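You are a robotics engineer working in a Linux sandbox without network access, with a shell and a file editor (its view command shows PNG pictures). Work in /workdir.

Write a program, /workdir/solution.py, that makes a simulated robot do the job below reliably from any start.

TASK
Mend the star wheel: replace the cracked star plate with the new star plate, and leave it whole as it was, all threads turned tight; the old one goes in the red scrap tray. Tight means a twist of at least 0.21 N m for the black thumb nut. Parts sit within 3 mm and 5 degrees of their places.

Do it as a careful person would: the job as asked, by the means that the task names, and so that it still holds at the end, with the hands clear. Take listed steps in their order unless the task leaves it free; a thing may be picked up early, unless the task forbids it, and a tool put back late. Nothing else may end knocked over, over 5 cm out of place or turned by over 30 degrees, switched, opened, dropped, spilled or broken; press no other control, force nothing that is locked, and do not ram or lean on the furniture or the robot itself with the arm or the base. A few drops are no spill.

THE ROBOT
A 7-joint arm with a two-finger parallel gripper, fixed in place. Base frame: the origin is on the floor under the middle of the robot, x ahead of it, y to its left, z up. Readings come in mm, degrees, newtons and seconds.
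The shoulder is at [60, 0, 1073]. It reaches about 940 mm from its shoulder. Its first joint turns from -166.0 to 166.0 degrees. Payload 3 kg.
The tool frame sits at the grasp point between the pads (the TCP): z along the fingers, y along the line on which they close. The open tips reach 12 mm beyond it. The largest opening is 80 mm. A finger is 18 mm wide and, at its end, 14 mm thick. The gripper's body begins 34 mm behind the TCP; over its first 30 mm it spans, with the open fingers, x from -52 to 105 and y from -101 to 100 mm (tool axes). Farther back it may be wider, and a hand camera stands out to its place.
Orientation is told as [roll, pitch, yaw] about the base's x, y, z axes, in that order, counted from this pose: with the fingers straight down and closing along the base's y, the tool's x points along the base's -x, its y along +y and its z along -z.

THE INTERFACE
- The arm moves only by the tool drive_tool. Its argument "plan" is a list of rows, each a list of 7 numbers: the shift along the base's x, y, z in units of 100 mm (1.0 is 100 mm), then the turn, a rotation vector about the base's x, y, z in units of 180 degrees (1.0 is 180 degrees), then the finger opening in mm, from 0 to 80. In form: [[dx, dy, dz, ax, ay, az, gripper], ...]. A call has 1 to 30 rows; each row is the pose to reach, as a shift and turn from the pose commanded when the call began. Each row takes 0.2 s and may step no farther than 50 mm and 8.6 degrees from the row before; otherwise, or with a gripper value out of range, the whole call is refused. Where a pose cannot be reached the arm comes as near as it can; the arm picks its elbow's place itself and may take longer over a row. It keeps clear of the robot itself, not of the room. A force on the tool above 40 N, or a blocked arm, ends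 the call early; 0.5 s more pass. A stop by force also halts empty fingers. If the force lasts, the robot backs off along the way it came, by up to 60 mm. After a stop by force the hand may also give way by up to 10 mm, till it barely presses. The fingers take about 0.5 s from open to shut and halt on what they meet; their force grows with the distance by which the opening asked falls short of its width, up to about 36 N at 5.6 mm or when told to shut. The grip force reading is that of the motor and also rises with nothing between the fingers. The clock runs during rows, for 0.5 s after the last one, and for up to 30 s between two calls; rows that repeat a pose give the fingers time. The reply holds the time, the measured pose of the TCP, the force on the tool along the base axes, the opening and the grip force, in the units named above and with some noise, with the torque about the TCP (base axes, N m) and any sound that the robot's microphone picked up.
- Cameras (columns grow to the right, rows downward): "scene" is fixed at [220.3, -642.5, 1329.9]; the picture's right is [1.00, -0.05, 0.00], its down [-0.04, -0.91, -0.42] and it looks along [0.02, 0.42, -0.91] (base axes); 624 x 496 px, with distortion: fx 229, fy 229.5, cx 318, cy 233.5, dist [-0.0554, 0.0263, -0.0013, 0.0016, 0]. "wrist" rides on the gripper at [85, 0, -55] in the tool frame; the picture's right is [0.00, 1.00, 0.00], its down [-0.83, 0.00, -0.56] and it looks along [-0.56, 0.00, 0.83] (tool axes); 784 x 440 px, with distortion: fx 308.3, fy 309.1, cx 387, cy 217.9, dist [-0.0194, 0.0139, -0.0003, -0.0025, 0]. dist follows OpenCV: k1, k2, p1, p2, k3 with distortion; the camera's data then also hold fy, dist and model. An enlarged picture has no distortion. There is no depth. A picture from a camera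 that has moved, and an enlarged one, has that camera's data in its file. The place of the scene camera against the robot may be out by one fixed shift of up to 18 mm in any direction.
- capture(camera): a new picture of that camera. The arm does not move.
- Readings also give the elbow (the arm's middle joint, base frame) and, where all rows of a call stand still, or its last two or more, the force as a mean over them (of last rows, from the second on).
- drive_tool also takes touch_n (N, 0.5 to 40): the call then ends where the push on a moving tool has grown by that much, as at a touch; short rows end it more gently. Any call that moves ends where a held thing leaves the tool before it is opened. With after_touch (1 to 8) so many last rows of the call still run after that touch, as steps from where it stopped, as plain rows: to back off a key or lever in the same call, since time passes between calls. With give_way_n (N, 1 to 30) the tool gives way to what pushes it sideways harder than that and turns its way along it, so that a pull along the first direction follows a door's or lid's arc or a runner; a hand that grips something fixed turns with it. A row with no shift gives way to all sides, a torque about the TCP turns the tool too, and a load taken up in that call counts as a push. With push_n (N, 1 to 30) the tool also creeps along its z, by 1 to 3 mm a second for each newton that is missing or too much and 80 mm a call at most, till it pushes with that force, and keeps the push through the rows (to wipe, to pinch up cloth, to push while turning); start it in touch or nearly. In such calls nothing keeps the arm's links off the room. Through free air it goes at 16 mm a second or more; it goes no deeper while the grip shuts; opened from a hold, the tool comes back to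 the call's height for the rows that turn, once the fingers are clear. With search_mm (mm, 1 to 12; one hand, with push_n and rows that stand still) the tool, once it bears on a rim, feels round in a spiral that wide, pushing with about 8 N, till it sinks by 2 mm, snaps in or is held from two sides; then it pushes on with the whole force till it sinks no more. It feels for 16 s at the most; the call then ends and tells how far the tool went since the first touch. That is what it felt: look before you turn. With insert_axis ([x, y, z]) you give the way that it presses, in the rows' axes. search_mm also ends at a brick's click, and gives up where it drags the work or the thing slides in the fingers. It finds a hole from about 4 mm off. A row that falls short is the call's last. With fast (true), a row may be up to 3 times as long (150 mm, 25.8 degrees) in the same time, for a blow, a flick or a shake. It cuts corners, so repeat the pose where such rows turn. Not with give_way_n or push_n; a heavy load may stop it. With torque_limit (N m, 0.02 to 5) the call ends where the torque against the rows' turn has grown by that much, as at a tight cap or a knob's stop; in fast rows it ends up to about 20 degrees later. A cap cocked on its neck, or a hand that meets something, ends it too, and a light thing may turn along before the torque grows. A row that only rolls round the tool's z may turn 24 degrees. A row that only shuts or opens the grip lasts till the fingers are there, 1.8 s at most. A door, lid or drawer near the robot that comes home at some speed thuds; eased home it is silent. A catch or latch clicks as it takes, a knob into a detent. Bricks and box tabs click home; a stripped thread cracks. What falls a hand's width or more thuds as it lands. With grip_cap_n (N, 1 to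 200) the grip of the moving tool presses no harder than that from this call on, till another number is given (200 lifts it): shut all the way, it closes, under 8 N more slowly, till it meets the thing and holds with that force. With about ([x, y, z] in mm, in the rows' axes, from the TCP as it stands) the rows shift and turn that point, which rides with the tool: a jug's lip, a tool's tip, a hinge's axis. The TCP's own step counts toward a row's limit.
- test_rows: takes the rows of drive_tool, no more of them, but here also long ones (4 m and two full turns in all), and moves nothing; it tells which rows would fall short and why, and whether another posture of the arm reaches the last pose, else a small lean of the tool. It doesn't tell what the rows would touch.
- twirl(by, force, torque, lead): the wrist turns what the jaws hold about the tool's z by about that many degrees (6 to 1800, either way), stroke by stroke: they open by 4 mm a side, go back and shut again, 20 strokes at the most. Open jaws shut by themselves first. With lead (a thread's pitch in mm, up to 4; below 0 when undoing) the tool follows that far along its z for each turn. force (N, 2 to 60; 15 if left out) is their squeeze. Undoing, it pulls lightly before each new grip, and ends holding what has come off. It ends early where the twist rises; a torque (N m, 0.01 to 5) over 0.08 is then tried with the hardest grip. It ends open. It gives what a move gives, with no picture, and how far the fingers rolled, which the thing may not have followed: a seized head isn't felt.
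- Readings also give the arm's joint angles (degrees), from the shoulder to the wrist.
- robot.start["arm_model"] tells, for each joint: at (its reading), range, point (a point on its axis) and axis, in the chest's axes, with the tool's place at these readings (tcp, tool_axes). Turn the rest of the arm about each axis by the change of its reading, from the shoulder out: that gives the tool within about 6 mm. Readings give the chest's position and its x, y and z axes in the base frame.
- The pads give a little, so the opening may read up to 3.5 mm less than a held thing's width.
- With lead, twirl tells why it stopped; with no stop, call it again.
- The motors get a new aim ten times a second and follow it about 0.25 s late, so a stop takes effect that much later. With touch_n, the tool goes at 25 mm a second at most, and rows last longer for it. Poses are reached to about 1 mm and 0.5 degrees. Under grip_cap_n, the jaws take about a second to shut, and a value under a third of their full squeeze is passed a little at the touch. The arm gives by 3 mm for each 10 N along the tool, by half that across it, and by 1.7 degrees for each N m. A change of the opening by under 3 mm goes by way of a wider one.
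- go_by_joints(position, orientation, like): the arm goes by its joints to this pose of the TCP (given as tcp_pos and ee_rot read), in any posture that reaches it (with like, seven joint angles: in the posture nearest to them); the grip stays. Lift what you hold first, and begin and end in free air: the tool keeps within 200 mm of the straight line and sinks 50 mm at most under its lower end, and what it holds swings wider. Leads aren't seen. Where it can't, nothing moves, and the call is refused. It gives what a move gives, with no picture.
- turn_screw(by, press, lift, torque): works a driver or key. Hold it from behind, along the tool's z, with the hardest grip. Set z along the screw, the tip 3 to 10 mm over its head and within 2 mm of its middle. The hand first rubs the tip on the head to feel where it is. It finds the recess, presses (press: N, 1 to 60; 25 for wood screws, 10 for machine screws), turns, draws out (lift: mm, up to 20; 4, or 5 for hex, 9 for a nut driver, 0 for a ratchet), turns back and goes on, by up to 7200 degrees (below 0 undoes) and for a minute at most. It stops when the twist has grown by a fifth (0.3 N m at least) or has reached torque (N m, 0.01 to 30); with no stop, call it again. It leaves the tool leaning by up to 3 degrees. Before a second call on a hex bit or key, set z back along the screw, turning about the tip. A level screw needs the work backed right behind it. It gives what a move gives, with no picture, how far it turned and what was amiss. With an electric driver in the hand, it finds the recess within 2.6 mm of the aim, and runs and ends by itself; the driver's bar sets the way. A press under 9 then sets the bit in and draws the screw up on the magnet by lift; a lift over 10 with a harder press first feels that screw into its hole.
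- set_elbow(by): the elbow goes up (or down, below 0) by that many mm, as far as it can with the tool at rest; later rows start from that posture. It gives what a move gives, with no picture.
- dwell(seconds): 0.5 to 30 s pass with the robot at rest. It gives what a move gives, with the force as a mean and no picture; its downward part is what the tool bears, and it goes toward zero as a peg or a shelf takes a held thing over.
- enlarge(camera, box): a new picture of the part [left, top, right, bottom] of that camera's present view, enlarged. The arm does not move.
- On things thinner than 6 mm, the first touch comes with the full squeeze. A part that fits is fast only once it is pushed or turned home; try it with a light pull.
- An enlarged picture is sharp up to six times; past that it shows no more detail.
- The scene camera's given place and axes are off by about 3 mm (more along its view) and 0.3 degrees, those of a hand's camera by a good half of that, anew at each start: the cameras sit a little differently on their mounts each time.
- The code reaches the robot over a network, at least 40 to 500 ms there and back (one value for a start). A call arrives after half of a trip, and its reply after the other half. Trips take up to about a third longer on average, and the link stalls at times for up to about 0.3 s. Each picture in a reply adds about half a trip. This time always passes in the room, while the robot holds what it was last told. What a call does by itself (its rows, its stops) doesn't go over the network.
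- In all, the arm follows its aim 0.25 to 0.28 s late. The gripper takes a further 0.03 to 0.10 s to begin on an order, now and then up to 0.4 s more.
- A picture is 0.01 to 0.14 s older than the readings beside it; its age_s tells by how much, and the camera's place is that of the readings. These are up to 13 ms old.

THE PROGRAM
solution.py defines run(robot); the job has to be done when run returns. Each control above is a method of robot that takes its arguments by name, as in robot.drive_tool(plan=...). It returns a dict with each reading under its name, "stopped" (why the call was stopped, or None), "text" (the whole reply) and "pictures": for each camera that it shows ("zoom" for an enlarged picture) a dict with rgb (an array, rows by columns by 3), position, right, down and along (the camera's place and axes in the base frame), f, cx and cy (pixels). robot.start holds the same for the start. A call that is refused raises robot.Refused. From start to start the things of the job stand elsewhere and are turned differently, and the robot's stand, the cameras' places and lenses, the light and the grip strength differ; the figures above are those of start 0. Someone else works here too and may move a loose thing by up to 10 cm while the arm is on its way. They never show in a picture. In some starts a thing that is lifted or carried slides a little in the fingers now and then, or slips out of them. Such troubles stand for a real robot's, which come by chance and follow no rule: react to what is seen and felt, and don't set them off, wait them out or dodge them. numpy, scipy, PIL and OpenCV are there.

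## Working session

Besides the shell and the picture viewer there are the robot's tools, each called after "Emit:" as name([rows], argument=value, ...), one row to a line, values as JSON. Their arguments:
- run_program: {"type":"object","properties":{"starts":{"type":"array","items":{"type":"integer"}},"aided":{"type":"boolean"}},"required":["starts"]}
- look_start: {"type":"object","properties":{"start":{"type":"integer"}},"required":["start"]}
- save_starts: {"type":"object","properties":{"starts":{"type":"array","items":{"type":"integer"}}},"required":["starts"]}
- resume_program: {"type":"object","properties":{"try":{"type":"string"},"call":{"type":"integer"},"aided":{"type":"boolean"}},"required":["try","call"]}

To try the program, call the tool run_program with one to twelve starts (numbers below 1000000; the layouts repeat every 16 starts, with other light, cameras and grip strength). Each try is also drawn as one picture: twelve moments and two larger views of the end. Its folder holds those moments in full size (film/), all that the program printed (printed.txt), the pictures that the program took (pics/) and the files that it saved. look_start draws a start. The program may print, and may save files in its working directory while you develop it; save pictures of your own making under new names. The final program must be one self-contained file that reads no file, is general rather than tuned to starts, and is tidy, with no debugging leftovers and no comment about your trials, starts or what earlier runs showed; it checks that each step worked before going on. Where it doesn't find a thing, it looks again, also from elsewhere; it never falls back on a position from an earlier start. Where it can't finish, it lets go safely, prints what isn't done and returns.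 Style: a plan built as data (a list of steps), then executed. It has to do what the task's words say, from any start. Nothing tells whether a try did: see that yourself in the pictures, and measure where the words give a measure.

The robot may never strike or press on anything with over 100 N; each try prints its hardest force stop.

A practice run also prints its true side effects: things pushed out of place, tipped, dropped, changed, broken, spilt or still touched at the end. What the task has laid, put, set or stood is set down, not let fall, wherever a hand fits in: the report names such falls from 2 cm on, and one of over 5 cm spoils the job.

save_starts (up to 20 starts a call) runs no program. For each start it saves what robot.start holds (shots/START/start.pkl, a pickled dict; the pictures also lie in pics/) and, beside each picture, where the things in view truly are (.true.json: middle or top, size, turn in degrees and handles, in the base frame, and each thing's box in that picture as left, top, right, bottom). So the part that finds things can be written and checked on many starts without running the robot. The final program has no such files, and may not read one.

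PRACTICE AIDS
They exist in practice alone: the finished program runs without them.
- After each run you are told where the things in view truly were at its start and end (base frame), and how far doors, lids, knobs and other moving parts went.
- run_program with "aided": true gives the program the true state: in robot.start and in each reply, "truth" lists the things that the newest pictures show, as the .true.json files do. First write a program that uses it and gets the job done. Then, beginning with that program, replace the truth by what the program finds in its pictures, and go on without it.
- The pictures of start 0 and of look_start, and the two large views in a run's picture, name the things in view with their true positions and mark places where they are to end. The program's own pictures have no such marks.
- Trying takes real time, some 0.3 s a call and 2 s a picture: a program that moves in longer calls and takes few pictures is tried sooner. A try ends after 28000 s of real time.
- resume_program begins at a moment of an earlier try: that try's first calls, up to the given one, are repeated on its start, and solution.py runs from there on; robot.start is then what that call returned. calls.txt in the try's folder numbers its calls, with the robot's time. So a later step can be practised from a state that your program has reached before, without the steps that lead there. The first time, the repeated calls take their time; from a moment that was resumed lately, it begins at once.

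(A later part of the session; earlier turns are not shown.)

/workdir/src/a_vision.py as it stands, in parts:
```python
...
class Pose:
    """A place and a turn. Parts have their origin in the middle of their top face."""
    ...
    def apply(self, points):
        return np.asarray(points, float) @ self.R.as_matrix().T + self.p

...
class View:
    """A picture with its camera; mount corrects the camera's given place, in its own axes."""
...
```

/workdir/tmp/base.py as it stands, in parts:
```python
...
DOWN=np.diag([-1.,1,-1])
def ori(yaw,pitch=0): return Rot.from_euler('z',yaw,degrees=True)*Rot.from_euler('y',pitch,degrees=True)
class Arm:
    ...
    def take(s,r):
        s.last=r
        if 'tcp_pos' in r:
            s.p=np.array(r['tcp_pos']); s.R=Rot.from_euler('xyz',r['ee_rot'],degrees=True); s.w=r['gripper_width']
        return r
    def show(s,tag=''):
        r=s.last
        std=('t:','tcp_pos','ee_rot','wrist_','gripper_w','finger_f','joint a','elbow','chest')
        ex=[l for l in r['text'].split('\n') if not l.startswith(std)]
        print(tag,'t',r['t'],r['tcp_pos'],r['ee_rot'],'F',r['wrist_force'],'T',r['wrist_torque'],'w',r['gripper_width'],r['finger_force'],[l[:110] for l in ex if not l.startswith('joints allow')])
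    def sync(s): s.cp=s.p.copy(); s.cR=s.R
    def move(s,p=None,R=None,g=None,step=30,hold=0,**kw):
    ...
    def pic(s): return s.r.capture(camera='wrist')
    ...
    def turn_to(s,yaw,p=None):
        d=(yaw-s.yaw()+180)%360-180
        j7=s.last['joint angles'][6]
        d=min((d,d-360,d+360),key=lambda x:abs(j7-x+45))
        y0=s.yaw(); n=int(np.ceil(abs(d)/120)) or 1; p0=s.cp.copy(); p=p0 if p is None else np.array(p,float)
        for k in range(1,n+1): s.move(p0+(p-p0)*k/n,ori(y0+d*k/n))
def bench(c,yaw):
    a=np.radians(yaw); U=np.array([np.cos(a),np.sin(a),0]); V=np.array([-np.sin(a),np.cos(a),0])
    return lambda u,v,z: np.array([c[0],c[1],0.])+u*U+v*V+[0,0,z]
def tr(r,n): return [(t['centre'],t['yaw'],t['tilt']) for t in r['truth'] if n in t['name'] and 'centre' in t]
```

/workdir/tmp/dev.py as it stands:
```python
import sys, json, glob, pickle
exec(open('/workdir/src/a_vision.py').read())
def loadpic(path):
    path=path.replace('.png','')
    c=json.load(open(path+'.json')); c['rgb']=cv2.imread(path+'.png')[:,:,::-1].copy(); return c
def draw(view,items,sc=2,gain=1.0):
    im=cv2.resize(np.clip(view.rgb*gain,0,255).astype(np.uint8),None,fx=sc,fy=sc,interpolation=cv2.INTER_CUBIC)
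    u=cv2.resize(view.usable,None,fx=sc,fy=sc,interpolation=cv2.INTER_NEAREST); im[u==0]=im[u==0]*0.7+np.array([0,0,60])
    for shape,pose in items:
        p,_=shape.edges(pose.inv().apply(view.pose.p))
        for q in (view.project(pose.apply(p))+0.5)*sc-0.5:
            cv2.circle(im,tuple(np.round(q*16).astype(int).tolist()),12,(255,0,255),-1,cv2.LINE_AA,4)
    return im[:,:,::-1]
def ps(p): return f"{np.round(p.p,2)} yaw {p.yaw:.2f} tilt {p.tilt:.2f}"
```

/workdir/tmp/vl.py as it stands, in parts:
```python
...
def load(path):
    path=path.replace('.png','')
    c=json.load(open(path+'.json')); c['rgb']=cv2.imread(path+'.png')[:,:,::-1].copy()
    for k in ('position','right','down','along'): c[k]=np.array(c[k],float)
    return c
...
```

View /workdir/tmp/a.png

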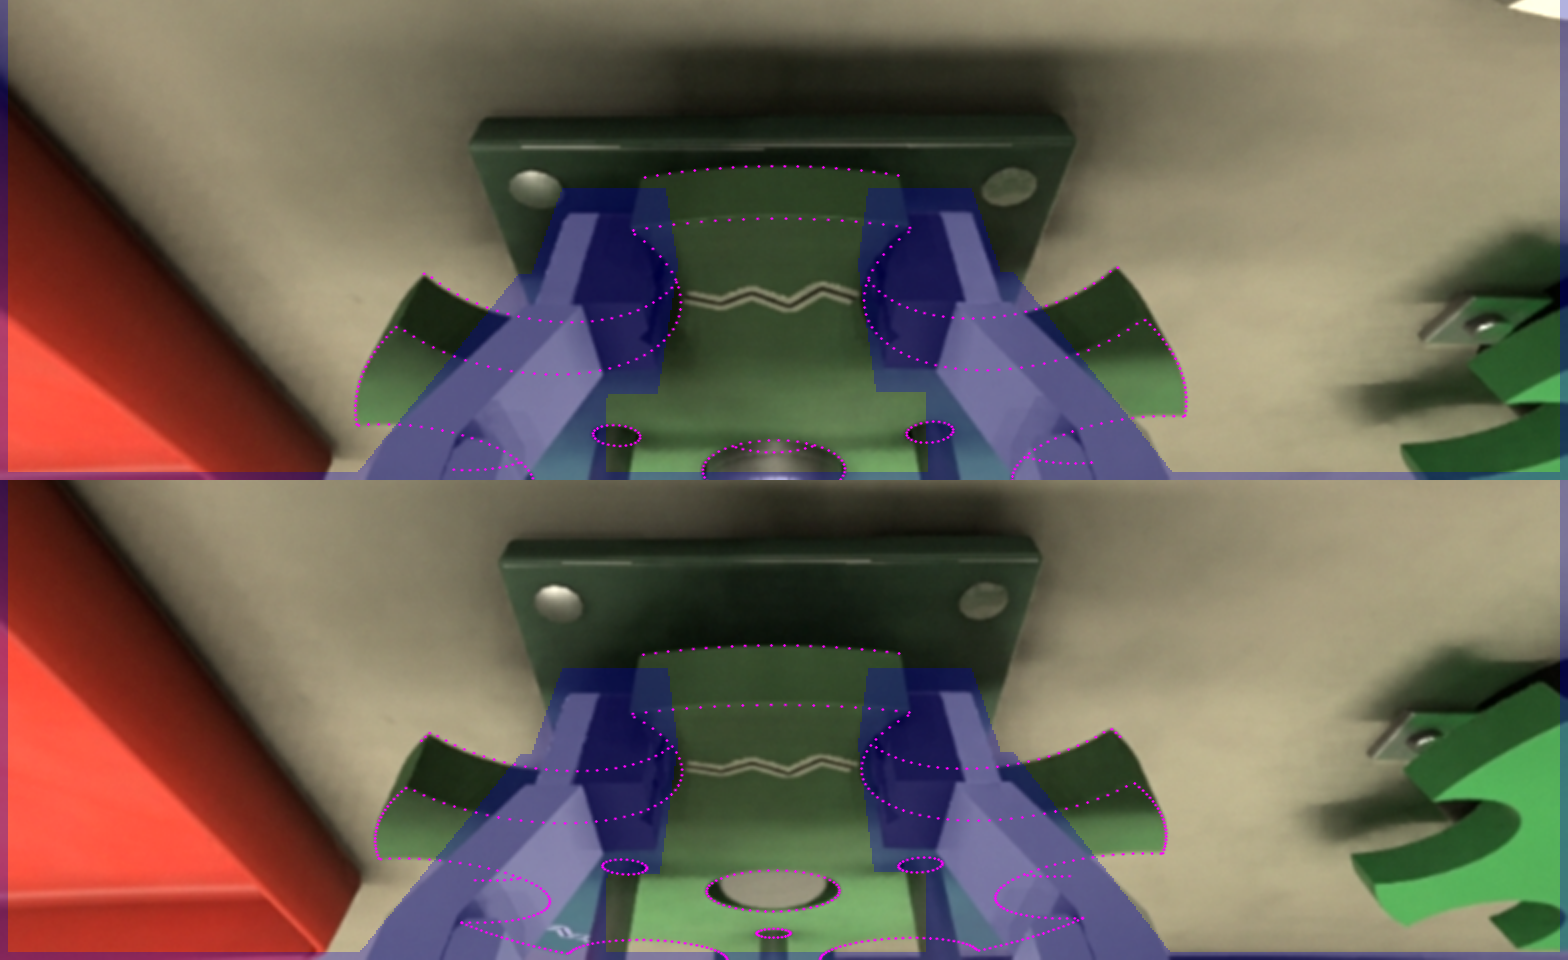

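```bash
cd /workdir; cat >> tmp/base.py <<'E'
FLIP=Rot.from_matrix(DOWN)
NOM=Pose([85,0,-55],Rot.from_matrix(np.array([[0,1,0],[-0.8269,0,-0.5623],[-0.5623,0,0.8269]]).T))
def fingers(T,w):
    out=[]
    for s in (-1,1):
        out.append(T.apply([[x,s*(w/2+y),z] for x in (-10,10) for y in (-1,15.5) for z in (-9,13)]))
        out.append(T.apply([[x,s*(w/2+y),z] for x,y,z in [(a,b,-3) for a in (-10.5,10.5) for b in (8,17)]+[(a,b,-40) for a in (-13,13) for b in (4,29)]]))
    return out
def view(a,m=np.zeros(6)):
    r=a.pic(); pic=dict(r['pictures']['wrist']); T=Pose(a.p,a.R*FLIP); c=T*NOM; M=c.R.as_matrix()
    pic.update(position=c.p,right=M[:,0],down=M[:,1],along=M[:,2])
    return View(pic,m,fingers(T,a.w))
def brief(a,tag,B=None,name=None):
    r=a.last; q=Rot.from_euler('z',-45,degrees=True)
    print(tag,'p',(q.apply(a.p-[562.15,562.15,0])).round(1),'rot',r['ee_rot'],'F',q.apply(r.get('mean force',r['wrist_force'])).round(1),'T',q.apply(r['wrist_torque']).round(2),'w',a.w,tr(r,name) if name else '',(r['stopped'] or '')[:70])
E
cat src/a_vision.py tmp/base.py > solution.py; cat >> solution.py <<'E'
def run(robot):
    a=Arm(robot)
    Y=45; B=bench((562.15,562.15),Y); R=ori(Y)
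    a.pic()
    for u,z,mode in ((-66,789,'plain'),(-66,789,'give'),(-64,789,'give'),(-66,783,'plain'),(-66,783,'give'),(-67,786,'plain')):
        print('---',u,z,mode)
        a.move(B(u,0,860),R,g=46); a.move(B(u,0,z),step=15); a.move(g=0,hold=3); brief(a,'shut',name='cracked')
        if mode=='plain':
            f=np.array(a.last['mean force']); f[2]=0
            a.move(a.cp+f*0.15,hold=3); brief(a,'relax')
            for k in range(3):
                a.move(a.cp+[0,0,17],step=4,touch_n=6); brief(a,'lift',name='cracked')
                if a.last['stopped']: break
        else:
            a.move(hold=5,give_way_n=1); a.sync(); brief(a,'relax')
            for k in range(3):
                a.move(a.cp+[0,0,17],step=4,give_way_n=1.5); a.sync(); brief(a,'lift',name='cracked')
                if a.last['stopped']: break
        a.move(np.r_[a.cp[:2],z-2],step=4,touch_n=8); brief(a,'down',name='cracked')
        a.move(g=46); a.move(a.cp+[0,0,30]); brief(a,'open',name='cracked')
E
```

```text
(no output)
```

Emit:
resume_program(try="007_start1", call=117, aided=true)

```text
start 1: the program ran to its end; ended at 760 s after 61 calls; force stops 0; side effects: none; picture: runs/009_start1/film.png
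truly, at the start (base frame, mm): new star plate middle [382.0, 764.0, 763.0], turned -33.0 degrees; spacer middle [572.0, 527.0, 806.0], turned -45.0 degrees; white star plate middle [562.0, 562.0, 831.0], turned -45.0 degrees; black thumb nut middle [588.0, 588.0, 844.0], turned -45.0 degrees; black thumb nut middle [526.0, 572.0, 844.0], turned -45.0 degrees; black thumb nut middle [572.0, 527.0, 844.0], turned -45.0 degrees; cracked star plate middle [562.0, 562.0, 781.0], turned -45.0 degrees; red scrap tray top [749.0, 368.0, 744.0], turned -45.0 degrees
truly, at the end (base frame, mm): new star plate middle [382.0, 764.0, 763.0], turned -33.0 degrees; white star plate middle [323.0, 547.0, 745.0], turned -45.0 degrees; black thumb nut middle [475.0, 409.0, 748.0], turned -44.0 degrees; black thumb nut middle [512.0, 372.0, 748.0], turned -58.0 degrees; cracked star plate middle [563.0, 562.0, 781.0], turned -45.0 degrees; scrap tray middle [749.0, 368.0, 754.0], turned -45.0 degrees; leaflet middle [631.0, 890.0, 873.0], turned -46.0 degrees
0.1, 45.0] F [ 0.8  0.4 -2. ] T [0.01 0.1  0.  ] w 34.4 [([563.0, 563.0, 834.0], -45.0, 0)] 
down p [-6.650e+01 -2.000e-01  7.924e+02] rot [0.0, 0.1, 45.1] F [-2.4  0.4  0.5] T [0.   0.04 0.03] w 34.4 [([563.0, 563.0, 792.0], -45.0, 0)] stopped in row 13: the force on the tool changed by as much as was ask
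open p [-65.1  -1.9 821. ] rot [0.1, 0.1, 45.1] F [ 0.1 -0.1 -0.2] T [ 0.04 -0.01  0.03] w 46.3 [([562.0, 562.0, 781.0], -45.0, 0)] 
--- -66 783 give
shut p [-6.680e+01  4.000e-01  7.812e+02] rot [0.0, 0.2, 45.0] F [-2.8  0.1  0.8] T [-0.01  0.04 -0.01] w 34.1 [([563.0, 563.0, 781.0], -45.0, 0)] 
relax p [-6.690e+01  4.000e-01  7.812e+02] rot [0.0, 0.2, 45.0] F [-0.7  0.   0.2] T [-0.01  0.06  0.  ] w 34.1  
lift p [-6.700e+01  3.000e-01  7.987e+02] rot [0.0, 0.3, 45.0] F [ 0.9 -0.2 -2. ] T [0.   0.14 0.02] w 34.1 [([562.0, 563.0, 798.0], -45.0, 0)] 
lift p [-6.700e+01  7.000e-01  8.161e+02] rot [0.0, 0.3, 45.0] F [ 0.7 -0.3 -1.3] T [-0.01  0.06  0.  ] w 34.1 [([562.0, 563.0, 816.0], -45.0, 0)] 
lift p [-6.700e+01  7.000e-01  8.334e+02] rot [0.0, 0.3, 45.0] F [-0.1  1.  -1.5] T [ 0.    0.1  -0.02] w 34.1 [([562.0, 563.0, 833.0], -45.0, 0)] 
down p [-67.    0.8 781.1] rot [-0.1, -0.1, 45.0] F [-0.1 -0.9 -0.3] T [0.02 0.06 0.02] w 34.1 [([562.0, 563.0, 781.0], -45.0, 1)] stopped in row 14: the force on the tool changed by as much as was ask
open p [-66.3   1.1 809.8] rot [-0.1, -0.1, 45.0] F [-0.3  0.7 -0.3] T [-0.01  0.01 -0.03] w 46.1 [([562.0, 563.0, 781.0], -45.0, 0)] 
--- -67 786 plain
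shut p [-6.650e+01  6.000e-01  7.866e+02] rot [0.0, 0.2, 44.9] F [-3.  -0.8  0.4] T [-0.06 -0.01 -0.07] w 34.3 [([562.0, 563.0, 781.0], -45.0, 0)] 
relax p [-6.650e+01  6.000e-01  7.866e+02] rot [0.0, 0.2, 45.0] F [-0.5 -0.2 -0. ] T [-0.01  0.06 -0.03] w 34.3  
lift p [-6.790e+01 -2.000e-01  8.026e+02] rot [0.0, 0.3, 45.0] F [ 0.7 -0.4 -0.9] T [0.   0.1  0.01] w 34.3 [([562.0, 562.0, 797.0], -45.0, 0)] 
lift p [-6.790e+01 -5.000e-01  8.202e+02] rot [0.1, 0.3, 45.0] F [-0.6  0.3 -1.5] T [ 0.04  0.1  -0.02] w 34.3 [([562.0, 562.0, 814.0], -45.0, 0)] 
lift p [-68.1   0.  838. ] rot [0.0, 0.3, 45.1] F [ 0.2 -0.5 -0.8] T [ 0.04  0.12 -0.04] w 34.3 [([562.0, 562.0, 832.0], -45.0, 0)] 
down p [-6.650e+01 -1.000e-01  7.863e+02] rot [0.0, 0.0, 45.1] F [-2.4  0.6  3.4] T [ 0.01 -0.02  0.02] w 34.3 [([563.0, 563.0, 781.0], -45.0, 0)] 
open p [-6.760e+01 -4.000e-01  8.126e+02] rot [0.0, 0.2, 45.0] F [-0.1  0.1 -0.4] T [-0.01 -0.05  0.04] w 46.2 [([563.0, 562.0, 781.0], -45.0, 0)]
```

```bash
cd /workdir; R=$(ls -d runs/* | tail -1); cat $R/printed.txt | head -24| cut -c1-260
```

```text
--- -66 789 plain
shut p [-6.630e+01  1.000e-01  7.896e+02] rot [0.0, 0.1, 45.1] F [-2.5  0.2  0.6] T [-0.08  0.03  0.04] w 34.5 [([563.0, 563.0, 781.0], -45.0, 0)] 
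relax p [-66.4   0.  789.6] rot [0.0, 0.1, 45.0] F [-0.9 -0.   0.2] T [-0.01  0.04 -0.01] w 34.5  
lift p [-6.730e+01  2.000e-01  8.074e+02] rot [0.0, 0.2, 45.0] F [ 0.4 -0.4 -1.6] T [ 0.01  0.13 -0.02] w 34.5 [([562.0, 562.0, 799.0], -45.0, 0)] 
lift p [-6.650e+01 -1.000e-01  8.251e+02] rot [0.0, 0.2, 45.0] F [ 0.7 -0.6 -1.4] T [-0.01  0.06  0.03] w 34.5 [([563.0, 563.0, 816.0], -45.0, 0)] 
lift p [-6.630e+01  6.000e-01  8.405e+02] rot [0.3, -0.1, 45.0] F [ 0.1 -0.5 -1.9] T [-0.04  0.11 -0.01] w 34.5 [([562.0, 563.0, 832.0], -45.0, 0)] 
down p [-6.640e+01  3.000e-01  7.896e+02] rot [0.3, -0.1, 45.0] F [-1.1  0.1 -0.3] T [-0.05  0.08  0.03] w 34.5 [([563.0, 563.0, 781.0], -45.0, 0)] 
open p [-66.   -1.1 820.6] rot [0.3, -0.1, 45.0] F [-0.1  0.2 -1. ] T [ 0.    0.   -0.01] w 46.4 [([563.0, 563.0, 781.0], -45.0, 0)] 
--- -66 789 give
shut p [-6.670e+01 -1.000e-01  7.908e+02] rot [0.3, 0.0, 45.1] F [-1.4  0.3 -0. ] T [-0.02  0.02  0.03] w 34.1 [([563.0, 563.0, 781.0], -45.0, 0)] 
relax p [-6.680e+01 -1.000e-01  7.908e+02] rot [0.3, 0.0, 45.1] F [-0.8  0.4  0.2] T [ 0.01  0.06 -0.01] w 34.1  
lift p [-6.74e+01  3.00e-01  8.08e+02] rot [0.3, 0.0, 45.0] F [ 0.6 -0.3 -2. ] T [0.03 0.07 0.  ] w 34.1 [([562.0, 563.0, 798.0], -45.0, 0)] 
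lift p [-6.690e+01  1.000e-01  8.245e+02] rot [0.3, 0.0, 45.0] F [-0.6 -0.4 -1.8] T [-0.04  0.13  0.03] w 34.1 [([562.0, 563.0, 815.0], -45.0, 0)] 
lift p [-6.74e+01 -6.00e-01  8.42e+02] rot [0.3, 0.0, 45.0] F [-0.6  0.  -1.1] T [ 0.    0.08 -0.03] w 34.1 [([562.0, 562.0, 832.0], -45.0, 0)] 
down p [-6.680e+01 -4.000e-01  7.907e+02] rot [0.2, 0.0, 45.2] F [-5.   0.8  2.4] T [-0.08  0.06  0.08] w 34.1 [([563.0, 562.0, 781.0], -45.0, 0)] stopped in row 14: the force on the tool changed by as much as was ask
open p [-6.670e+01 -7.000e-01  8.188e+02] rot [0.3, 0.0, 45.1] F [ 0.4 -0.1 -0.6] T [ 0.02 -0.05  0.  ] w 46.1 [([563.0, 562.0, 781.0], -45.0, 0)] 
--- -64 789 give
shut p [-6.640e+01  6.000e-01  7.877e+02] rot [0.0, 0.5, 44.8] F [-8.1 -0.8  0.4] T [-0.02  0.13  0.  ] w 33.9 [([563.0, 563.0, 781.0], -45.0, 0)] 
relax p [-6.680e+01  4.000e-01  7.889e+02] rot [0.0, 0.4, 44.8] F [-1.6 -0.3  0.1] T [-0.01  0.06 -0.03] w 33.9  
lift p [-6.700e+01  3.000e-01  8.063e+02] rot [0.1, 0.5, 44.8] F [ 0.1  0.4 -0.9] T [-0.01  0.08 -0.01] w 33.9 [([562.0, 563.0, 800.0], -45.0, 0)] 
lift p [-6.70e+01  6.00e-01  8.23e+02] rot [0.1, 0.5, 44.8] F [-0.9 -0.5 -1.5] T [0.03 0.11 0.  ] w 33.9 [([562.0, 563.0, 817.0], -45.0, 0)] 
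lift p [-6.680e+01  6.000e-01  8.404e+02] rot [0.0, 0.4, 44.8] F [-0.8  0.6 -1.6] T [0.  0.1 0. ] w 33.9 [([562.0, 563.0, 834.0], -45.0, 0)] 
down p [-67.1   1.3 787.7] rot [0.1, 0.3, 44.8] F [-1.5 -0.1  2.3] T [0.01 0.08 0.05] w 33.9 [([562.0, 563.0, 781.0], -45.0, 0)] 
open p [-66.3   1.3 815.4] rot [0.1, 0.3, 44.8] F [ 0.4 -0.  -0.6] T [-0.03  0.   -0.01] w 46.3 [([562.0, 563.0, 781.0], -45.0, 0)] 
```

```bash
cd /workdir; sed -i 's/^def brief/np.set_printoptions(suppress=True,linewidth=200)\ndef brief/' tmp/base.py; sed -i 's/l\[:110\]/l[:230]/' tmp/base.py; cat src/a_vision.py tmp/base.py > solution.py; cat >> solution.py <<'E'
def run(robot):
    a=Arm(robot); a.g=0
    Y=45; B=bench((562.15,562.15),Y); R=ori(Y)
    a.move(a.cp+[0,0,20]); a.turn_to(Y,B(-18.5,-32,885)); a.pic()
    for du in (3,2,0):
        a.move(B(-18.5+du,-32,872)); a.move(B(-18.5+du,-32,850),step=1.5,touch_n=4); a.show(f'touch {du}'); print(tr(a.last,'nut'))
        a.move(hold=6,push_n=8,search_mm=3); a.show('search'); print(tr(a.last,'nut'))
        if du: a.move(a.cp+[0,0,12])
    a.pic()
    for k in range(4):
        a.take(robot.twirl(by=1800,force=20,torque=0.3,lead=1.25)); a.show('twirl'); print(tr(a.pic(),'nut'))
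        if a.last['stopped']: break
    a.sync()
    a.move(g=0,hold=2); a.show('shut')
    R=a.cR
    for lim in (0.22,0.3,0.35):
        rows=[[0,0,0,0,0,-k*0.5/180,0] for k in range(1,21)]
        a.take(robot.drive_tool(plan=rows,torque_limit=lim)); a.show('tq'); print(tr(a.last,'nut'))
    a.sync(); a.move(g=44); a.move(a.cp+[0,0,30]); print(tr(a.pic(),'nut'))
E
```

```text
(no output)
```

Emit:
resume_program(try="004_start1", call=19, aided=true)

```text
start 1: the program ran to its end; ended at 404 s after 29 calls; force stops 0; side effects: none; picture: runs/010_start1/film.png
truly, at the start (base frame, mm): new star plate middle [382.0, 764.0, 763.0], turned -33.0 degrees; spacer middle [572.0, 527.0, 806.0], turned -45.0 degrees; white star plate middle [562.0, 562.0, 831.0], turned -45.0 degrees; black thumb nut middle [588.0, 588.0, 844.0], turned -45.0 degrees; black thumb nut middle [526.0, 572.0, 844.0], turned -45.0 degrees; black thumb nut middle [572.0, 527.0, 844.0], turned -45.0 degrees; cracked star plate middle [562.0, 562.0, 781.0], turned -45.0 degrees; red scrap tray top [749.0, 368.0, 744.0], turned -45.0 degrees
truly, at the end (base frame, mm): new star plate middle [382.0, 764.0, 763.0], turned -33.0 degrees; spacer middle [588.0, 588.0, 806.0], turned -45.0 degrees; white star plate middle [562.0, 562.0, 831.0], turned -45.0 degrees; black thumb nut middle [588.0, 588.0, 844.0], turned -45.0 degrees; black thumb nut middle [526.0, 572.0, 844.0], turned -45.0 degrees; black thumb nut middle [572.0, 527.0, 844.0], turned -34.0 degrees; cracked star plate middle [562.0, 562.0, 781.0], turned -45.0 degrees; scrap tray middle [749.0, 368.0, 754.0], turned -45.0 degrees; leaflet middle [631.0, 890.0, 873.0], turned -46.0 degrees
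([526.0, 572.0, 844.0], -45.0, 0), ([572.0, 527.0, 851.0], 121.0, 0)]
search t 243.9 [572.0, 526.8, 860.4] [-0.2, -2.1, 42.6] F [-3.2, 1.3, 8.3] T [0.05, -0.05, 0.01] w 26.3 39.7 ['mean force: [0.74, 0.34, 6.82]', 'the tool went since the first touch: [-0.1, -0.1, -0.4]']
[([588.0, 588.0, 844.0], -45.0, 0), ([526.0, 572.0, 844.0], -45.0, 0), ([572.0, 527.0, 851.0], 118.0, 0)]
twirl t 306.7 [571.2, 526.9, 856.4] [0.9, -0.5, -69.2] F [-0.5, 1.0, 0.4] T [-0.02, -0.02, 0.01] w 41.7 0.0 ['mean force: [0.42, -0.15, -0.33]', 'fingers rolled: 1010.0', 'strokes: 7']
[([588.0, 588.0, 844.0], -45.0, 0), ([526.0, 572.0, 844.0], -45.0, 0), ([572.0, 527.0, 847.0], -174.0, 0)]
twirl t 370.2 [571.5, 526.5, 853.0] [0.8, -0.1, -69.8] F [-0.1, -0.4, -0.2] T [-0.01, 0.02, 0.01] w 41.7 0.1 ['mean force: [0.21, 0.32, 0.33]', 'fingers rolled: 900.0', 'strokes: 6']
[([588.0, 588.0, 844.0], -45.0, 0), ([526.0, 572.0, 844.0], -45.0, 0), ([572.0, 527.0, 844.0], 5.0, 0)]
twirl t 392.5 [571.5, 526.1, 852.8] [-0.4, -0.1, 73.9] F [-0.3, 0.2, 0.6] T [-0.01, 0.03, -0.02] w 41.7 0.0 ['mean force: [-0.17, 0.14, 0.09]', 'fingers rolled: 21.0', 'strokes: 2', 'stopped: the twist at the wrist rose to the torque asked for']
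[([588.0, 588.0, 844.0], -45.0, 0), ([526.0, 572.0, 844.0], -45.0, 0), ([572.0, 527.0, 844.0], -31.0, 0)]
shut t 394.4 [571.4, 526.1, 852.8] [-0.4, -0.1, 73.9] F [0.3, -1.5, 0.3] T [0.12, 0.29, -0.09] w 26.5 42.0 ['mean force: [-0.16, -0.06, 0.26]']
tq t 398.9 [571.5, 526.3, 852.8] [-0.2, 0.1, 69.8] F [0.6, -0.1, 0.9] T [0.22, 0.08, 0.02] w 26.5 41.8 ['stopped in row 11: the torque grew by the amount asked; the commanded pose is now the measured one']
[([588.0, 588.0, 844.0], -45.0, 0), ([526.0, 572.0, 844.0], -45.0, 0), ([572.0, 527.0, 844.0], -34.0, 0)]
tq t 400.2 [571.5, 526.3, 852.8] [-0.2, 0.1, 69.5] F [-0.5, -1.4, -0.2] T [0.16, 0.18, -0.07] w 26.5 42.1 ['stopped in row 3: the torque grew by the amount asked; the commanded pose is now the measured one']
[([588.0, 588.0, 844.0], -45.0, 0), ([526.0, 572.0, 844.0], -45.0, 0), ([572.0, 527.0, 844.0], -34.0, 0)]
tq t 401.6 [571.5, 526.3, 852.8] [-0.2, 0.1, 69.0] F [-0.2, -0.5, 0.0] T [-0.02, -0.03, 0.02] w 26.5 42.1 ['stopped in row 4: the torque grew by the amount asked; the commanded pose is now the measured one']
[([588.0, 588.0, 844.0], -45.0, 0), ([526.0, 572.0, 844.0], -45.0, 0), ([572.0, 527.0, 844.0], -34.0, 0)]
[([588.0, 588.0, 844.0], -45.0, 0), ([526.0, 572.0, 844.0], -45.0, 0), ([572.0, 527.0, 844.0], -34.0, 0)]
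```

```bash
cd /workdir; R=$(ls -d runs/* | tail -1); cat $R/printed.txt | head -14| cut -c1-460
```

```text
touch 3 t 198.9 [573.4, 528.7, 861.8] [-0.1, 0.0, 44.9] F [-1.0, 0.4, 0.3] T [0.02, 0.03, 0.01] w 26.5 40.9 ["stopped in row 9: the force on the tool changed by as much as was asked; the commanded pose now lies on the row's line, as far along as the tool got"]
[([588.0, 588.0, 844.0], -45.0, 0), ([526.0, 572.0, 844.0], -45.0, 0), ([573.0, 529.0, 851.0], 126.0, 1)]
search t 205.8 [572.1, 527.2, 861.1] [-0.2, -0.2, 45.5] F [0.1, 0.1, -1.0] T [-0.02, -0.03, -0.01] w 26.3 40.1 ['mean force: [-0.1, -0.74, 7.63]', 'the tool went since the first touch: [-1.2, -1.5, -0.7]', 'stopped in row 7: it sank and bears again, or is held from two sides; the commanded pose is now the measured one']
[([588.0, 588.0, 844.0], -45.0, 0), ([526.0, 572.0, 844.0], -45.0, 0), ([572.0, 527.0, 851.0], 123.0, 0)]
touch 2 t 209.2 [572.2, 527.3, 861.1] [-0.1, 0.3, 45.5] F [-3.0, -4.2, -1.8] T [-0.01, 0.06, 0.01] w 26.3 39.9 ["stopped in row 4: the force on the tool changed by as much as was asked; the commanded pose now lies on the row's line, as far along as the tool got"]
[([588.0, 588.0, 844.0], -45.0, 0), ([526.0, 572.0, 844.0], -45.0, 0), ([572.0, 527.0, 851.0], 123.0, 0)]
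search t 222.4 [572.0, 527.1, 860.9] [-0.4, -1.4, 45.2] F [-0.7, -1.1, -0.8] T [-0.02, -0.02, 0.0] w 26.3 39.7 ['mean force: [-0.72, -0.21, 6.88]', 'the tool went since the first touch: [-0.2, -0.1, -0.2]', 'stopped in row 7: it sank and bears again, or is held from two sides; the commanded pose is now the measured one']
[([588.0, 588.0, 844.0], -45.0, 0), ([526.0, 572.0, 844.0], -45.0, 0), ([572.0, 527.0, 851.0], 121.0, 0)]
touch 0 t 226.6 [571.9, 527.1, 860.9] [-0.3, -1.4, 45.2] F [3.3, 1.1, -1.2] T [0.0, 0.02, 0.02] w 26.3 39.4 ["stopped in row 7: the force on the tool changed by as much as was asked; the commanded pose now lies on the row's line, as far along as the tool got"]
[([588.0, 588.0, 844.0], -45.0, 0), ([526.0, 572.0, 844.0], -45.0, 0), ([572.0, 527.0, 851.0], 121.0, 0)]
search t 243.9 [572.0, 526.8, 860.4] [-0.2, -2.1, 42.6] F [-3.2, 1.3, 8.3] T [0.05, -0.05, 0.01] w 26.3 39.7 ['mean force: [0.74, 0.34, 6.82]', 'the tool went since the first touch: [-0.1, -0.1, -0.4]']
[([588.0, 588.0, 844.0], -45.0, 0), ([526.0, 572.0, 844.0], -45.0, 0), ([572.0, 527.0, 851.0], 118.0, 0)]
twirl t 306.7 [571.2, 526.9, 856.4] [0.9, -0.5, -69.2] F [-0.5, 1.0, 0.4] T [-0.02, -0.02, 0.01] w 41.7 0.0 ['mean force: [0.42, -0.15, -0.33]', 'fingers rolled: 1010.0', 'strokes: 7']
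[([588.0, 588.0, 844.0], -45.0, 0), ([526.0, 572.0, 844.0], -45.0, 0), ([572.0, 527.0, 847.0], -174.0, 0)]
```

```bash
cd /workdir; cat src/a_vision.py tmp/base.py > solution.py; cat >> solution.py <<'E'
def run(robot):
    a=Arm(robot)
    t=[t for t in robot.start['truth'] if 'white' in t['name']][0]
    Y=t['yaw']+90; B=bench(t['centre'],Y); R=ori(Y)
    a.move(B(-18.5,-32,950),R,g=44); a.pic(); a.move(B(-18.5,-32,851),step=15); a.move(g=0,hold=3)
    def sweep(steps):
        out=[]
        for d in steps:
            a.move(R=ori(d)*a.cR)
            n=[x for x in tr(a.last,'nut') if np.linalg.norm(np.array(x[0][:2])-a.p[:2])<10]
            out.append((a.last['ee_rot'][2],n[0][1] if n else None,a.last['wrist_torque'][2]))
            if 'sound' in a.last['text'] or 'crack' in a.last['text'].replace('cracked',''): a.show('sound')
        print(' '.join('%.1f/%s/%.2f'%o for o in out))
    sweep([0.5]*4+[2]*4+[5]*6)
    a.take(robot.twirl(by=360,force=20,torque=0.3,lead=1.25)); a.show('twirl'); print(tr(a.pic(),'nut'))
    a.sync(); a.move(g=0,hold=3)
    sweep([-0.5]*6+[-2]*10+[-5]*12)
    a.move(g=44); a.move(a.cp+[0,0,30])
E
```

```text
(no output)
```

Emit:
run_program(starts=[13,8], aided=true)

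```text
start 13: the program ran to its end; ended at 78 s after 51 calls; force stops 0; side effects: none; picture: runs/011_start13/film.png
truly, at the start (base frame, mm): new star plate middle [240.0, 622.0, 763.0], turned -33.0 degrees; spacer middle [447.0, 447.0, 806.0], turned -45.0 degrees; white star plate middle [421.0, 421.0, 831.0], turned -45.0 degrees; black thumb nut middle [447.0, 447.0, 844.0], turned -45.0 degrees; black thumb nut middle [385.0, 430.0, 844.0], turned -45.0 degrees; black thumb nut middle [430.0, 385.0, 844.0], turned -45.0 degrees; cracked star plate middle [421.0, 421.0, 781.0], turned -45.0 degrees; red scrap tray top [608.0, 226.0, 744.0], turned -45.0 degrees; scrap tray middle [608.0, 226.0, 754.0], turned -45.0 degrees
truly, at the end (base frame, mm): new star plate middle [240.0, 622.0, 763.0], turned -33.0 degrees; spacer middle [447.0, 447.0, 806.0], turned -45.0 degrees; white star plate middle [421.0, 421.0, 831.0], turned -45.0 degrees; black thumb nut middle [447.0, 447.0, 844.0], turned -45.0 degrees; black thumb nut middle [385.0, 430.0, 844.0], turned -45.0 degrees; black thumb nut middle [430.0, 385.0, 844.0], turned -93.0 degrees; cracked star plate middle [421.0, 421.0, 781.0], turned -45.0 degrees; red scrap tray top [608.0, 226.0, 744.0], turned -45.0 degrees; scrap tray middle [608.0, 226.0, 754.0], turned -45.0 degrees; leaflet middle [551.0, 773.0, 873.0], turned -24.0 degrees
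45.5/-45.0/-0.07 45.9/-44.0/-0.09 46.4/-44.0/-0.02 46.8/-43.0/-0.08 49.0/-41.0/-0.07 50.9/-39.0/-0.02 52.9/-37.0/-0.03 54.8/-35.0/-0.05 60.0/-30.0/-0.02 64.9/-25.0/-0.05 70.0/-20.0/0.08 75.1/-15.0/0.05 79.9/-10.0/0.00 85.2/-5.0/0.00
twirl t 46.4 [430.8, 385.4, 851.3] [0.0, 0.0, 58.2] F [0.1, -1.1, -0.1] T [0.03, 0.01, 0.01] w 42.4 0.1 ['mean force: [-0.04, 0.12, -0.01]', 'fingers rolled: 145.0', 'strokes: 5', 'stopped: the twist at the wrist rose to the torque asked for']
[([447.0, 447.0, 844.0], -45.0, 0), ([385.0, 430.0, 844.0], -45.0, 0), ([430.0, 385.0, 844.0], -69.0, 0)]
58.2/-69.0/0.38 58.0/-70.0/0.22 57.3/-70.0/0.30 57.0/-70.0/0.40 56.3/-71.0/0.42 56.1/-71.0/0.14 53.8/-74.0/0.20 52.1/-75.0/0.43 50.0/-77.0/0.30 48.2/-78.0/0.31 46.2/-80.0/0.48 44.3/-82.0/0.41 42.4/-83.0/0.39 40.3/-83.0/0.40 38.1/-84.0/0.51 35.8/-84.0/0.02 31.1/-84.0/0.34 25.8/-84.0/0.12 21.2/-84.0/0.41 16.5/-87.0/0.43 11.5/-91.0/0.60 6.4/-92.0/0.57 1.3/-92.0/0.47 -3.8/-92.0/0.42 -9.0/-93.0/0.24 -14.3/-93.0/0.16 -18.8/-93.0/0.47 -23.6/-93.0/0.67

start 8: the program ran to its end; ended at 93 s after 51 calls; force stops 0; side effects: none; picture: runs/011_start8/film.png
truly, at the start (base frame, mm): new star plate middle [240.0, 622.0, 763.0], turned -33.0 degrees; spacer middle [447.0, 447.0, 806.0], turned -45.0 degrees; white star plate middle [421.0, 421.0, 831.0], turned -45.0 degrees; black thumb nut middle [447.0, 447.0, 844.0], turned -45.0 degrees; black thumb nut middle [385.0, 430.0, 844.0], turned -45.0 degrees; black thumb nut middle [430.0, 385.0, 844.0], turned -45.0 degrees; cracked star plate middle [421.0, 421.0, 781.0], turned -45.0 degrees; red scrap tray top [608.0, 226.0, 744.0], turned -45.0 degrees; scrap tray middle [608.0, 226.0, 754.0], turned -45.0 degrees
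truly, at the end (base frame, mm): new star plate middle [240.0, 622.0, 763.0], turned -33.0 degrees; white star plate middle [421.0, 421.0, 831.0], turned -45.0 degrees; black thumb nut middle [447.0, 447.0, 844.0], turned -45.0 degrees; black thumb nut middle [385.0, 430.0, 844.0], turned -45.0 degrees; black thumb nut middle [430.0, 385.0, 844.0], turned -87.0 degrees; cracked star plate middle [421.0, 421.0, 781.0], turned -45.0 degrees; red scrap tray top [608.0, 226.0, 744.0], turned -45.0 degrees; scrap tray middle [608.0, 226.0, 754.0], turned -45.0 degrees; leaflet middle [482.0, 777.0, 873.0], turned -42.0 degrees
45.3/-45.0/-0.06 45.7/-44.0/-0.03 46.4/-44.0/-0.10 46.9/-43.0/-0.02 48.7/-41.0/-0.02 50.7/-39.0/-0.05 52.7/-37.0/0.00 54.9/-35.0/0.00 60.2/-30.0/-0.05 64.8/-25.0/0.03 70.0/-20.0/-0.06 74.8/-15.0/0.03 80.2/-10.0/0.00 84.7/-5.0/-0.03
twirl t 66.5 [430.2, 385.0, 852.1] [0.0, -0.1, -31.5] F [-0.5, -0.1, 0.8] T [-0.01, 0.01, -0.03] w 43.0 0.0 ['mean force: [0.2, -0.07, 0.15]', 'fingers rolled: 326.0', 'strokes: 8', 'stopped: the twist at the wrist rose to the torque asked for']
[([447.0, 447.0, 844.0], -45.0, 0), ([385.0, 430.0, 844.0], -45.0, 0), ([430.0, 385.0, 844.0], -74.0, 0)]
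-31.5/-74.0/0.22 -31.9/-74.0/0.31 -32.3/-75.0/0.36 -32.8/-75.0/0.41 -33.3/-75.0/0.34 -33.8/-76.0/0.36 -35.7/-77.0/0.41 -37.6/-79.0/0.41 -39.5/-81.0/0.42 -41.5/-83.0/0.52 -43.5/-84.0/0.58 -45.7/-85.0/0.49 -47.6/-85.0/0.35 -49.6/-85.0/0.43 -51.6/-85.0/0.46 -53.8/-86.0/0.37 -59.0/-86.0/0.29 -64.3/-86.0/0.22 -69.2/-86.0/0.21 -73.3/-86.0/0.46 -78.8/-86.0/0.42 -83.9/-87.0/0.41 -89.0/-87.0/0.36 -94.1/-87.0/0.19 -99.3/-87.0/0.10 -103.7/-87.0/0.42 -108.8/-87.0/0.45 -113.8/-87.0/0.46
```

```bash
cd /workdir; cat > src/a_vision.py <<'E'
"""Mend the star wheel: strip it, scrap the cracked plate, and build it up again on the new one.

Lengths are in mm, angles in degrees and forces in newtons, all in the base frame.
"""
from dataclasses import dataclass

import cv2
import numpy as np
from scipy.spatial.transform import Rotation as Rot

# ---------------------------------------------------------------- geometry

UP = np.array([0.0, 0.0, 1.0])


def unit(v):
    return v / np.linalg.norm(v, axis=-1, keepdims=True)


def about_z(degrees):
    return Rot.from_euler("z", degrees, degrees=True)


def about_y(degrees):
    return Rot.from_euler("y", degrees, degrees=True)


def heading(degrees):
    a = np.radians(degrees)
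    return np.stack([np.cos(a), np.sin(a), 0 * a], -1)


def bearing(v):
    return np.degrees(np.arctan2(v[1], v[0]))


def wrap(degrees, period=360):
    return (degrees + period / 2) % period - period / 2


def apart(a, b):
    """Distance as seen from above."""
    return np.linalg.norm((np.asarray(a) - b)[..., :2], axis=-1)


def at_height(p, z):
    return np.array([p[0], p[1], z], float)


class Pose:
    """A place and a turn. A part's origin is the middle of its top face."""

    def __init__(self, p=(0, 0, 0), R=None):
        self.p = np.array(p, float)
        self.R = Rot.identity() if R is None else R

    def __mul__(self, other):
        return Pose(self.apply(other.p), self.R * other.R)

    def apply(self, points):
        return np.asarray(points, float) @ self.R.as_matrix().T + self.p

    def inv(self):
        return Pose(-self.R.inv().apply(self.p), self.R.inv())

    def raised(self, by):
        return Pose(self.p + by * UP, self.R)

    def nudged(self, d):
        """Shifted by d[:3] and turned about its own origin by the rotation vector d[3:]."""
        return Pose(self.p + d[:3], Rot.from_rotvec(d[3:], degrees=True) * self.R)

    @property
    def yaw(self):
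        return bearing(self.R.apply([1, 0, 0]))

    @property
    def tilt(self):
        return np.degrees(np.arccos(np.clip(self.R.apply(UP)[2], -1, 1)))


def level(p, yaw):
    return Pose(p, about_z(yaw))


# ---------------------------------------------------------------- the parts' shapes

class Shape:
    """A disc with round cuts (x, y, radius); it looks the same every period degrees, or all round."""

    def __init__(self, radius, height, cuts, period=None, spacing=1.0):
        self.radius, self.height, self.cuts, self.period = radius, height, cuts, period
        points, normals = [], []
        for x, y, r, outward in [(0, 0, radius, 1)] + [(*cut, -1) for cut in cuts]:
            n = heading(np.linspace(0, 360, max(24, int(2 * np.pi * r / spacing)), endpoint=False))
            p = np.array([x, y, 0]) + r * n
            real = self.solid(p - 0.5 * outward * n)
            points.append(p[real])
            normals.append(outward * n[real])
        self.points, self.normals = np.vstack(points), np.vstack(normals)

    def solid(self, p):
        inside = np.hypot(p[..., 0], p[..., 1]) < self.radius
        for x, y, r in self.cuts:
            inside &= np.hypot(p[..., 0] - x, p[..., 1] - y) > r
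        return inside

    def edges(self, eye):
        """Points and directions of the edges that an eye, given in the part's frame, sees."""
        along = np.cross(UP, self.normals)
        foot = self.points - self.height * UP
        sight = eye - foot
        shown = (sight * self.normals).sum(1) > 0.15 * np.linalg.norm(sight, axis=1)
        for share in (0.1, 0.3, 0.65, 1.0):
            shown &= ~self.solid(foot + sight * share * self.height / np.maximum(sight[:, 2:], 1e-3))
        points, directions = [self.points, foot[shown]], [along, along[shown]]
        distance = np.hypot(eye[0], eye[1])
        if self.period is None and distance > 1.5 * self.radius:
            depths = -np.arange(1.0, self.height)[:, None] * UP
            for side in (-1, 1):
                angle = bearing(eye) + side * np.degrees(np.arccos(self.radius / distance))
                points.append(self.radius * heading(angle) + depths)
                directions.append(np.tile(UP, (len(depths), 1)))
        return np.vstack(points), np.vstack(directions)


class Square(Shape):
    """The rim of a square tray."""

    def __init__(self, side, height):
        self.radius, self.height, self.period = side / 2, height, 90
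        run = np.arange(10 - side / 2, side / 2 - 9, 4.0)[:, None]
        self.points = np.vstack([side / 2 * heading(a) + run * heading(a + 90) for a in (0, 90, 180, 270)])
        self.normals = np.repeat(heading(np.array([0, 90, 180, 270])), len(run), axis=0)

    def solid(self, p):
        return np.abs(p[..., :2]).max(-1) < self.radius


STUDS = 37.0 * heading(np.array([0, 120, 240]))


def star_plate(pocket):
    cuts = [(x, y, pocket) for x, y, _ in 78.2 * heading(np.arange(30, 360, 60))]
    cuts += [(x, y, 4.75) for x, y, _ in STUDS] + [(0, 0, 15.75)]
    return Shape(86.0, 10.0, cuts, period=120, spacing=2.0)


WHITE_PLATE = star_plate(19.5)
GREEN_PLATE = star_plate(24.5)
NUT = Shape(14.0, 16.0, [(0, 0, 5.0)])
SPACER = Shape(9.0, 40.0, [(0, 0, 4.75)])
TRAY = Square(220.0, 28.0)


# ---------------------------------------------------------------- seeing

class View:
    """A picture with its camera. A hand camera is placed by the hand's pose and its mount."""

    def __init__(self, picture, hand=None, mount=None, hidden=()):
        self.rgb = cv2.GaussianBlur(picture["rgb"].astype(np.float32), (0, 0), 0.6)
        self.focal = np.array([picture["f"], picture.get("fy") or picture["f"]])
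        self.centre = np.array([picture["cx"], picture["cy"]])
        self.dist = np.zeros(5) if picture.get("dist") is None else np.array(picture["dist"], float)
        self.hand = hand
        self.pose = self.given_pose(picture) if hand is None else hand * mount
        self.usable = np.zeros(self.rgb.shape[:2], np.uint8)
        self.usable[4:-4, 4:-4] = 1
        for corners in hidden:
            cv2.fillConvexPoly(self.usable, cv2.convexHull(self.project(corners).astype(np.int32)), 0)

    @staticmethod
    def given_pose(picture):
        axes = np.array([picture[k] for k in ("right", "down", "along")], float)
        return Pose(picture["position"], Rot.from_matrix(axes.T))

    def project(self, points):
        q = self.pose.inv().apply(points)
        depth = np.maximum(q[..., 2], 1e-3)
        x, y = np.clip(q[..., 0] / depth, -3, 3), np.clip(q[..., 1] / depth, -3, 3)
        k1, k2, p1, p2, k3 = self.dist
        r2 = np.minimum(x * x + y * y, 4)
        g = 1 + r2 * (k1 + r2 * (k2 + r2 * k3))
        bent = [x * g + 2 * p1 * x * y + p2 * (r2 + 2 * x * x), y * g + p1 * (r2 + 2 * y * y) + 2 * p2 * x * y]
        return np.stack(bent, -1) * self.focal + self.centre

    def sample(self, pixels, image=None, how=cv2.INTER_LINEAR):
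        grid = np.asarray(pixels, np.float32).reshape(-1, pixels.shape[-2], 2)
        found = cv2.remap(self.rgb if image is None else image, grid, None, how, borderMode=cv2.BORDER_REPLICATE)
        return found.reshape(pixels.shape[:-1] + found.shape[2:])

    def shows(self, pixels):
        return self.sample(pixels, self.usable, cv2.INTER_NEAREST) > 0

    def colour(self, points):
        """The median colour at those of the points that show."""
        pixels = self.project(points)
        shown = self.shows(pixels)
        return np.median(self.sample(pixels)[shown], 0) + 1 if shown.any() else np.full(3, np.nan)

    def edge_map(self, centre, half, step):
        """A level grid round centre, the edges on it (doubled angle, as complex numbers), and where it shows."""
        span = np.arange(-int(half / step), int(half / step) + 1) * step
        grid = centre + np.stack(np.meshgrid(span, span, [0.0]), -1)[:, :, 0]
        pixels = self.project(grid)
        image = np.log(self.sample(pixels) + 12)
        slope = (cv2.Sobel(image, cv2.CV_32F, 1, 0) + 1j * cv2.Sobel(image, cv2.CV_32F, 0, 1)) / 8
        shown = cv2.erode(self.shows(pixels).astype(np.uint8), np.ones((3, 3), np.uint8)) > 0
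        return grid, shown * (slope ** 2).mean(2) / ((np.abs(slope) ** 2).mean(2) + 0.02 ** 2), shown


def match(view, shape, centre, reach, step, count=4):
    """Level poses at centre's height, within reach of it, where the part's top outline lies on edges."""
    grid, edges, _ = view.edge_map(centre, reach + 1.5 * shape.radius, step)
    image = np.dstack([edges.real, edges.imag]).astype(np.float32)
    size = int(np.linalg.norm(shape.points, axis=1).max() / step) + 2
    yaws = [0.0] if shape.period is None else np.arange(0, 60 if shape.period == 120 else shape.period, 5.0)
    scores = []
    for yaw in yaws:
        cells = np.round(about_z(yaw).apply(shape.points) / step).astype(int) + size
        normals = about_z(yaw).apply(shape.normals)
        doubled = (normals[:, 0] + 1j * normals[:, 1]) ** 2 / len(normals)
        template = np.zeros((2 * size + 1, 2 * size + 1, 2), np.float32)
        np.add.at(template, (cells[:, 1], cells[:, 0]), np.stack([doubled.real, doubled.imag], 1))
        scores.append(cv2.matchTemplate(image, template, cv2.TM_CCORR))
    grid = grid[size:-size, size:-size]
    best, which = np.max(scores, 0) * (apart(grid, centre) <= reach), np.argmax(scores, 0)
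    found = []
    for _ in range(count):
        cell = np.unravel_index(best.argmax(), best.shape)
        if best[cell] < 0.15:
            break
        found.append((float(best[cell]), level(grid[cell], yaws[which[cell]])))
        best[apart(grid, grid[cell]) < shape.radius] = 0
    return found


def trace(view, shape, pose, reach):
    """For the part's edge points: the nearest clear edge in the picture, within reach pixels."""
    points, directions = shape.edges(pose.inv().apply(view.pose.p))
    pixels = view.project(pose.apply(points))
    keep = view.shows(pixels)
    if keep.sum() < 10:
        return None
    points, pixels = points[keep], pixels[keep]
    along = unit(view.project(pose.apply(points + 0.1 * directions[keep])) - pixels + 1e-9)
    across = along[:, ::-1] * [1, -1]
    steps = np.arange(-reach - 1.5, reach + 1.51, 0.5)
    lines = pixels[:, None] + steps[:, None] * across[:, None]
    colour = sum(view.sample(lines + s * along[:, None], how=cv2.INTER_CUBIC) for s in (-1, 0, 1)) / 3
    rise = np.linalg.norm(colour[:, 2:] - colour[:, :-2], axis=2)
    mid, left, right = rise[:, 1:-1], rise[:, :-2], rise[:, 2:]
    floor = 1.5 + 0.015 * colour.mean((1, 2))[:, None]
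    peak = (mid >= left) & (mid > right) & (mid > floor)
    merit = peak * np.sqrt(mid) * np.exp(-0.5 * (steps[2:-2] / (0.6 * reach)) ** 2)
    i, k = np.arange(len(points)), merit.argmax(1)
    bend = np.minimum(left[i, k] - 2 * mid[i, k] + right[i, k], -1e-6)
    offset = steps[2:-2][k] + np.clip(0.25 * (left[i, k] - right[i, k]) / bend, -0.5, 0.5)
    weight = (merit[i, k] > 0) * np.minimum(1, mid[i, k] / (4 * floor[:, 0]))
    return points, pixels + offset[:, None] * across, across, weight


def fit(views, shape, start, slack, reaches=(8, 5, 3, 2, 2), mount=None):
    """Fit a part's pose to the edges in the views; with a mount, fit the hand camera's mount too.

    slack tells how far x, y, z and the turns about them may be off (0 keeps one fixed).
    Gives the pose, the share of the edge points in view that lie on an edge, and the mount.
    """
    slack = np.r_[slack, [] if mount is None else [2.5, 2.5, 2.5, 0.4, 0.4, 0.4]]
    live = np.flatnonzero(slack)
    prior = 1 / slack[live] ** 2
    x = np.zeros(len(slack))

    def misses(x):
        pose = start.nudged(x[:6])
        if mount is not None:
            for view in views:
                view.pose = view.hand * mount.nudged(x[6:])
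        return np.concatenate([((v.project(pose.apply(p)) - goal) * n).sum(1) for v, (p, goal, n, _) in traced])

    for reach in reaches:
        traced = [(v, t) for v in views if (t := trace(v, shape, start.nudged(x[:6]), reach))]
        if not traced:
            return start, 0.0, mount
        strength = np.concatenate([t[3] for _, t in traced])
        miss = misses(x)
        slope = np.stack([(misses(x + 0.01 * np.eye(len(x))[j]) - miss) / 0.01 for j in live], 1)
        step = np.zeros(len(live))
        for width in np.geomspace(reach, max(0.5, reach / 5), 5):
            weighted = slope.T * strength / (1 + ((miss + slope @ step) / width) ** 2) ** 2
            step = -np.linalg.solve(weighted @ slope + np.diag(prior), weighted @ miss + prior * x[live])
        x[live] += step
        share = np.mean((np.abs(misses(x)) < 1.0) & (strength > 0))
    return start.nudged(x[:6]), float(share), None if mount is None else mount.nudged(x[6:])
E
cat > tmp/f4.py <<'E'
exec(open('/workdir/tmp/dev.py').read())
import time
def face(shape):
    g=np.stack(np.meshgrid(np.arange(-110,110,6.),np.arange(-110,110,6.),[0.]),-1).reshape(-1,3); return g[shape.solid(g)]
for s in range(16):
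    d=pickle.load(open(f'shots/{s}/start.pkl','rb')); T={t['name']:t for t in json.load(open(f'shots/{s}/pics/000_scene.true.json'))['things']}
    v=View(d['pictures']['scene']); t0=time.time(); line=f'{s}'
    for name,shape,tn,dz in (('W',WHITE_PLATE,'white star plate',5),('G',GREEN_PLATE,'new star plate',5),('T',TRAY,'red scrap tray',24)):
        c=[]
        for z in range(650,1001,30): c+=match(v,shape,np.array([400,0,z]),950,5.0,3)
        c.sort(key=lambda x:-x[0]); tp=np.array(T[tn].get('centre',T[tn].get('top')))+[0,0,dz]
        ok=[x for x in c if np.linalg.norm(np.cross(unit(tp-v.pose.p),x[1].p-tp))<25]; bad=[x for x in c if x not in ok]
        p,sh,_=fit([v],shape,ok[0][1],[15,15,30,0,0,5],(3,2,2,2))
        col=v.colour(p.apply(face(shape))); cb=v.colour(bad[0][1].apply(face(shape)))
        line+=f' | {name} {ok[0][0]:.2f} {(p.p-tp).round().astype(int)} {sh:.2f} {(col/col.sum()).round(2)} bad {bad[0][0]:.2f}'
    print(line,round(time.time()-t0,1))
E
python3 tmp/f4.py
```

```text
Still running in the background as job /tmp/bash_jobs.1000/3593671cc043 (pid 1783).
```

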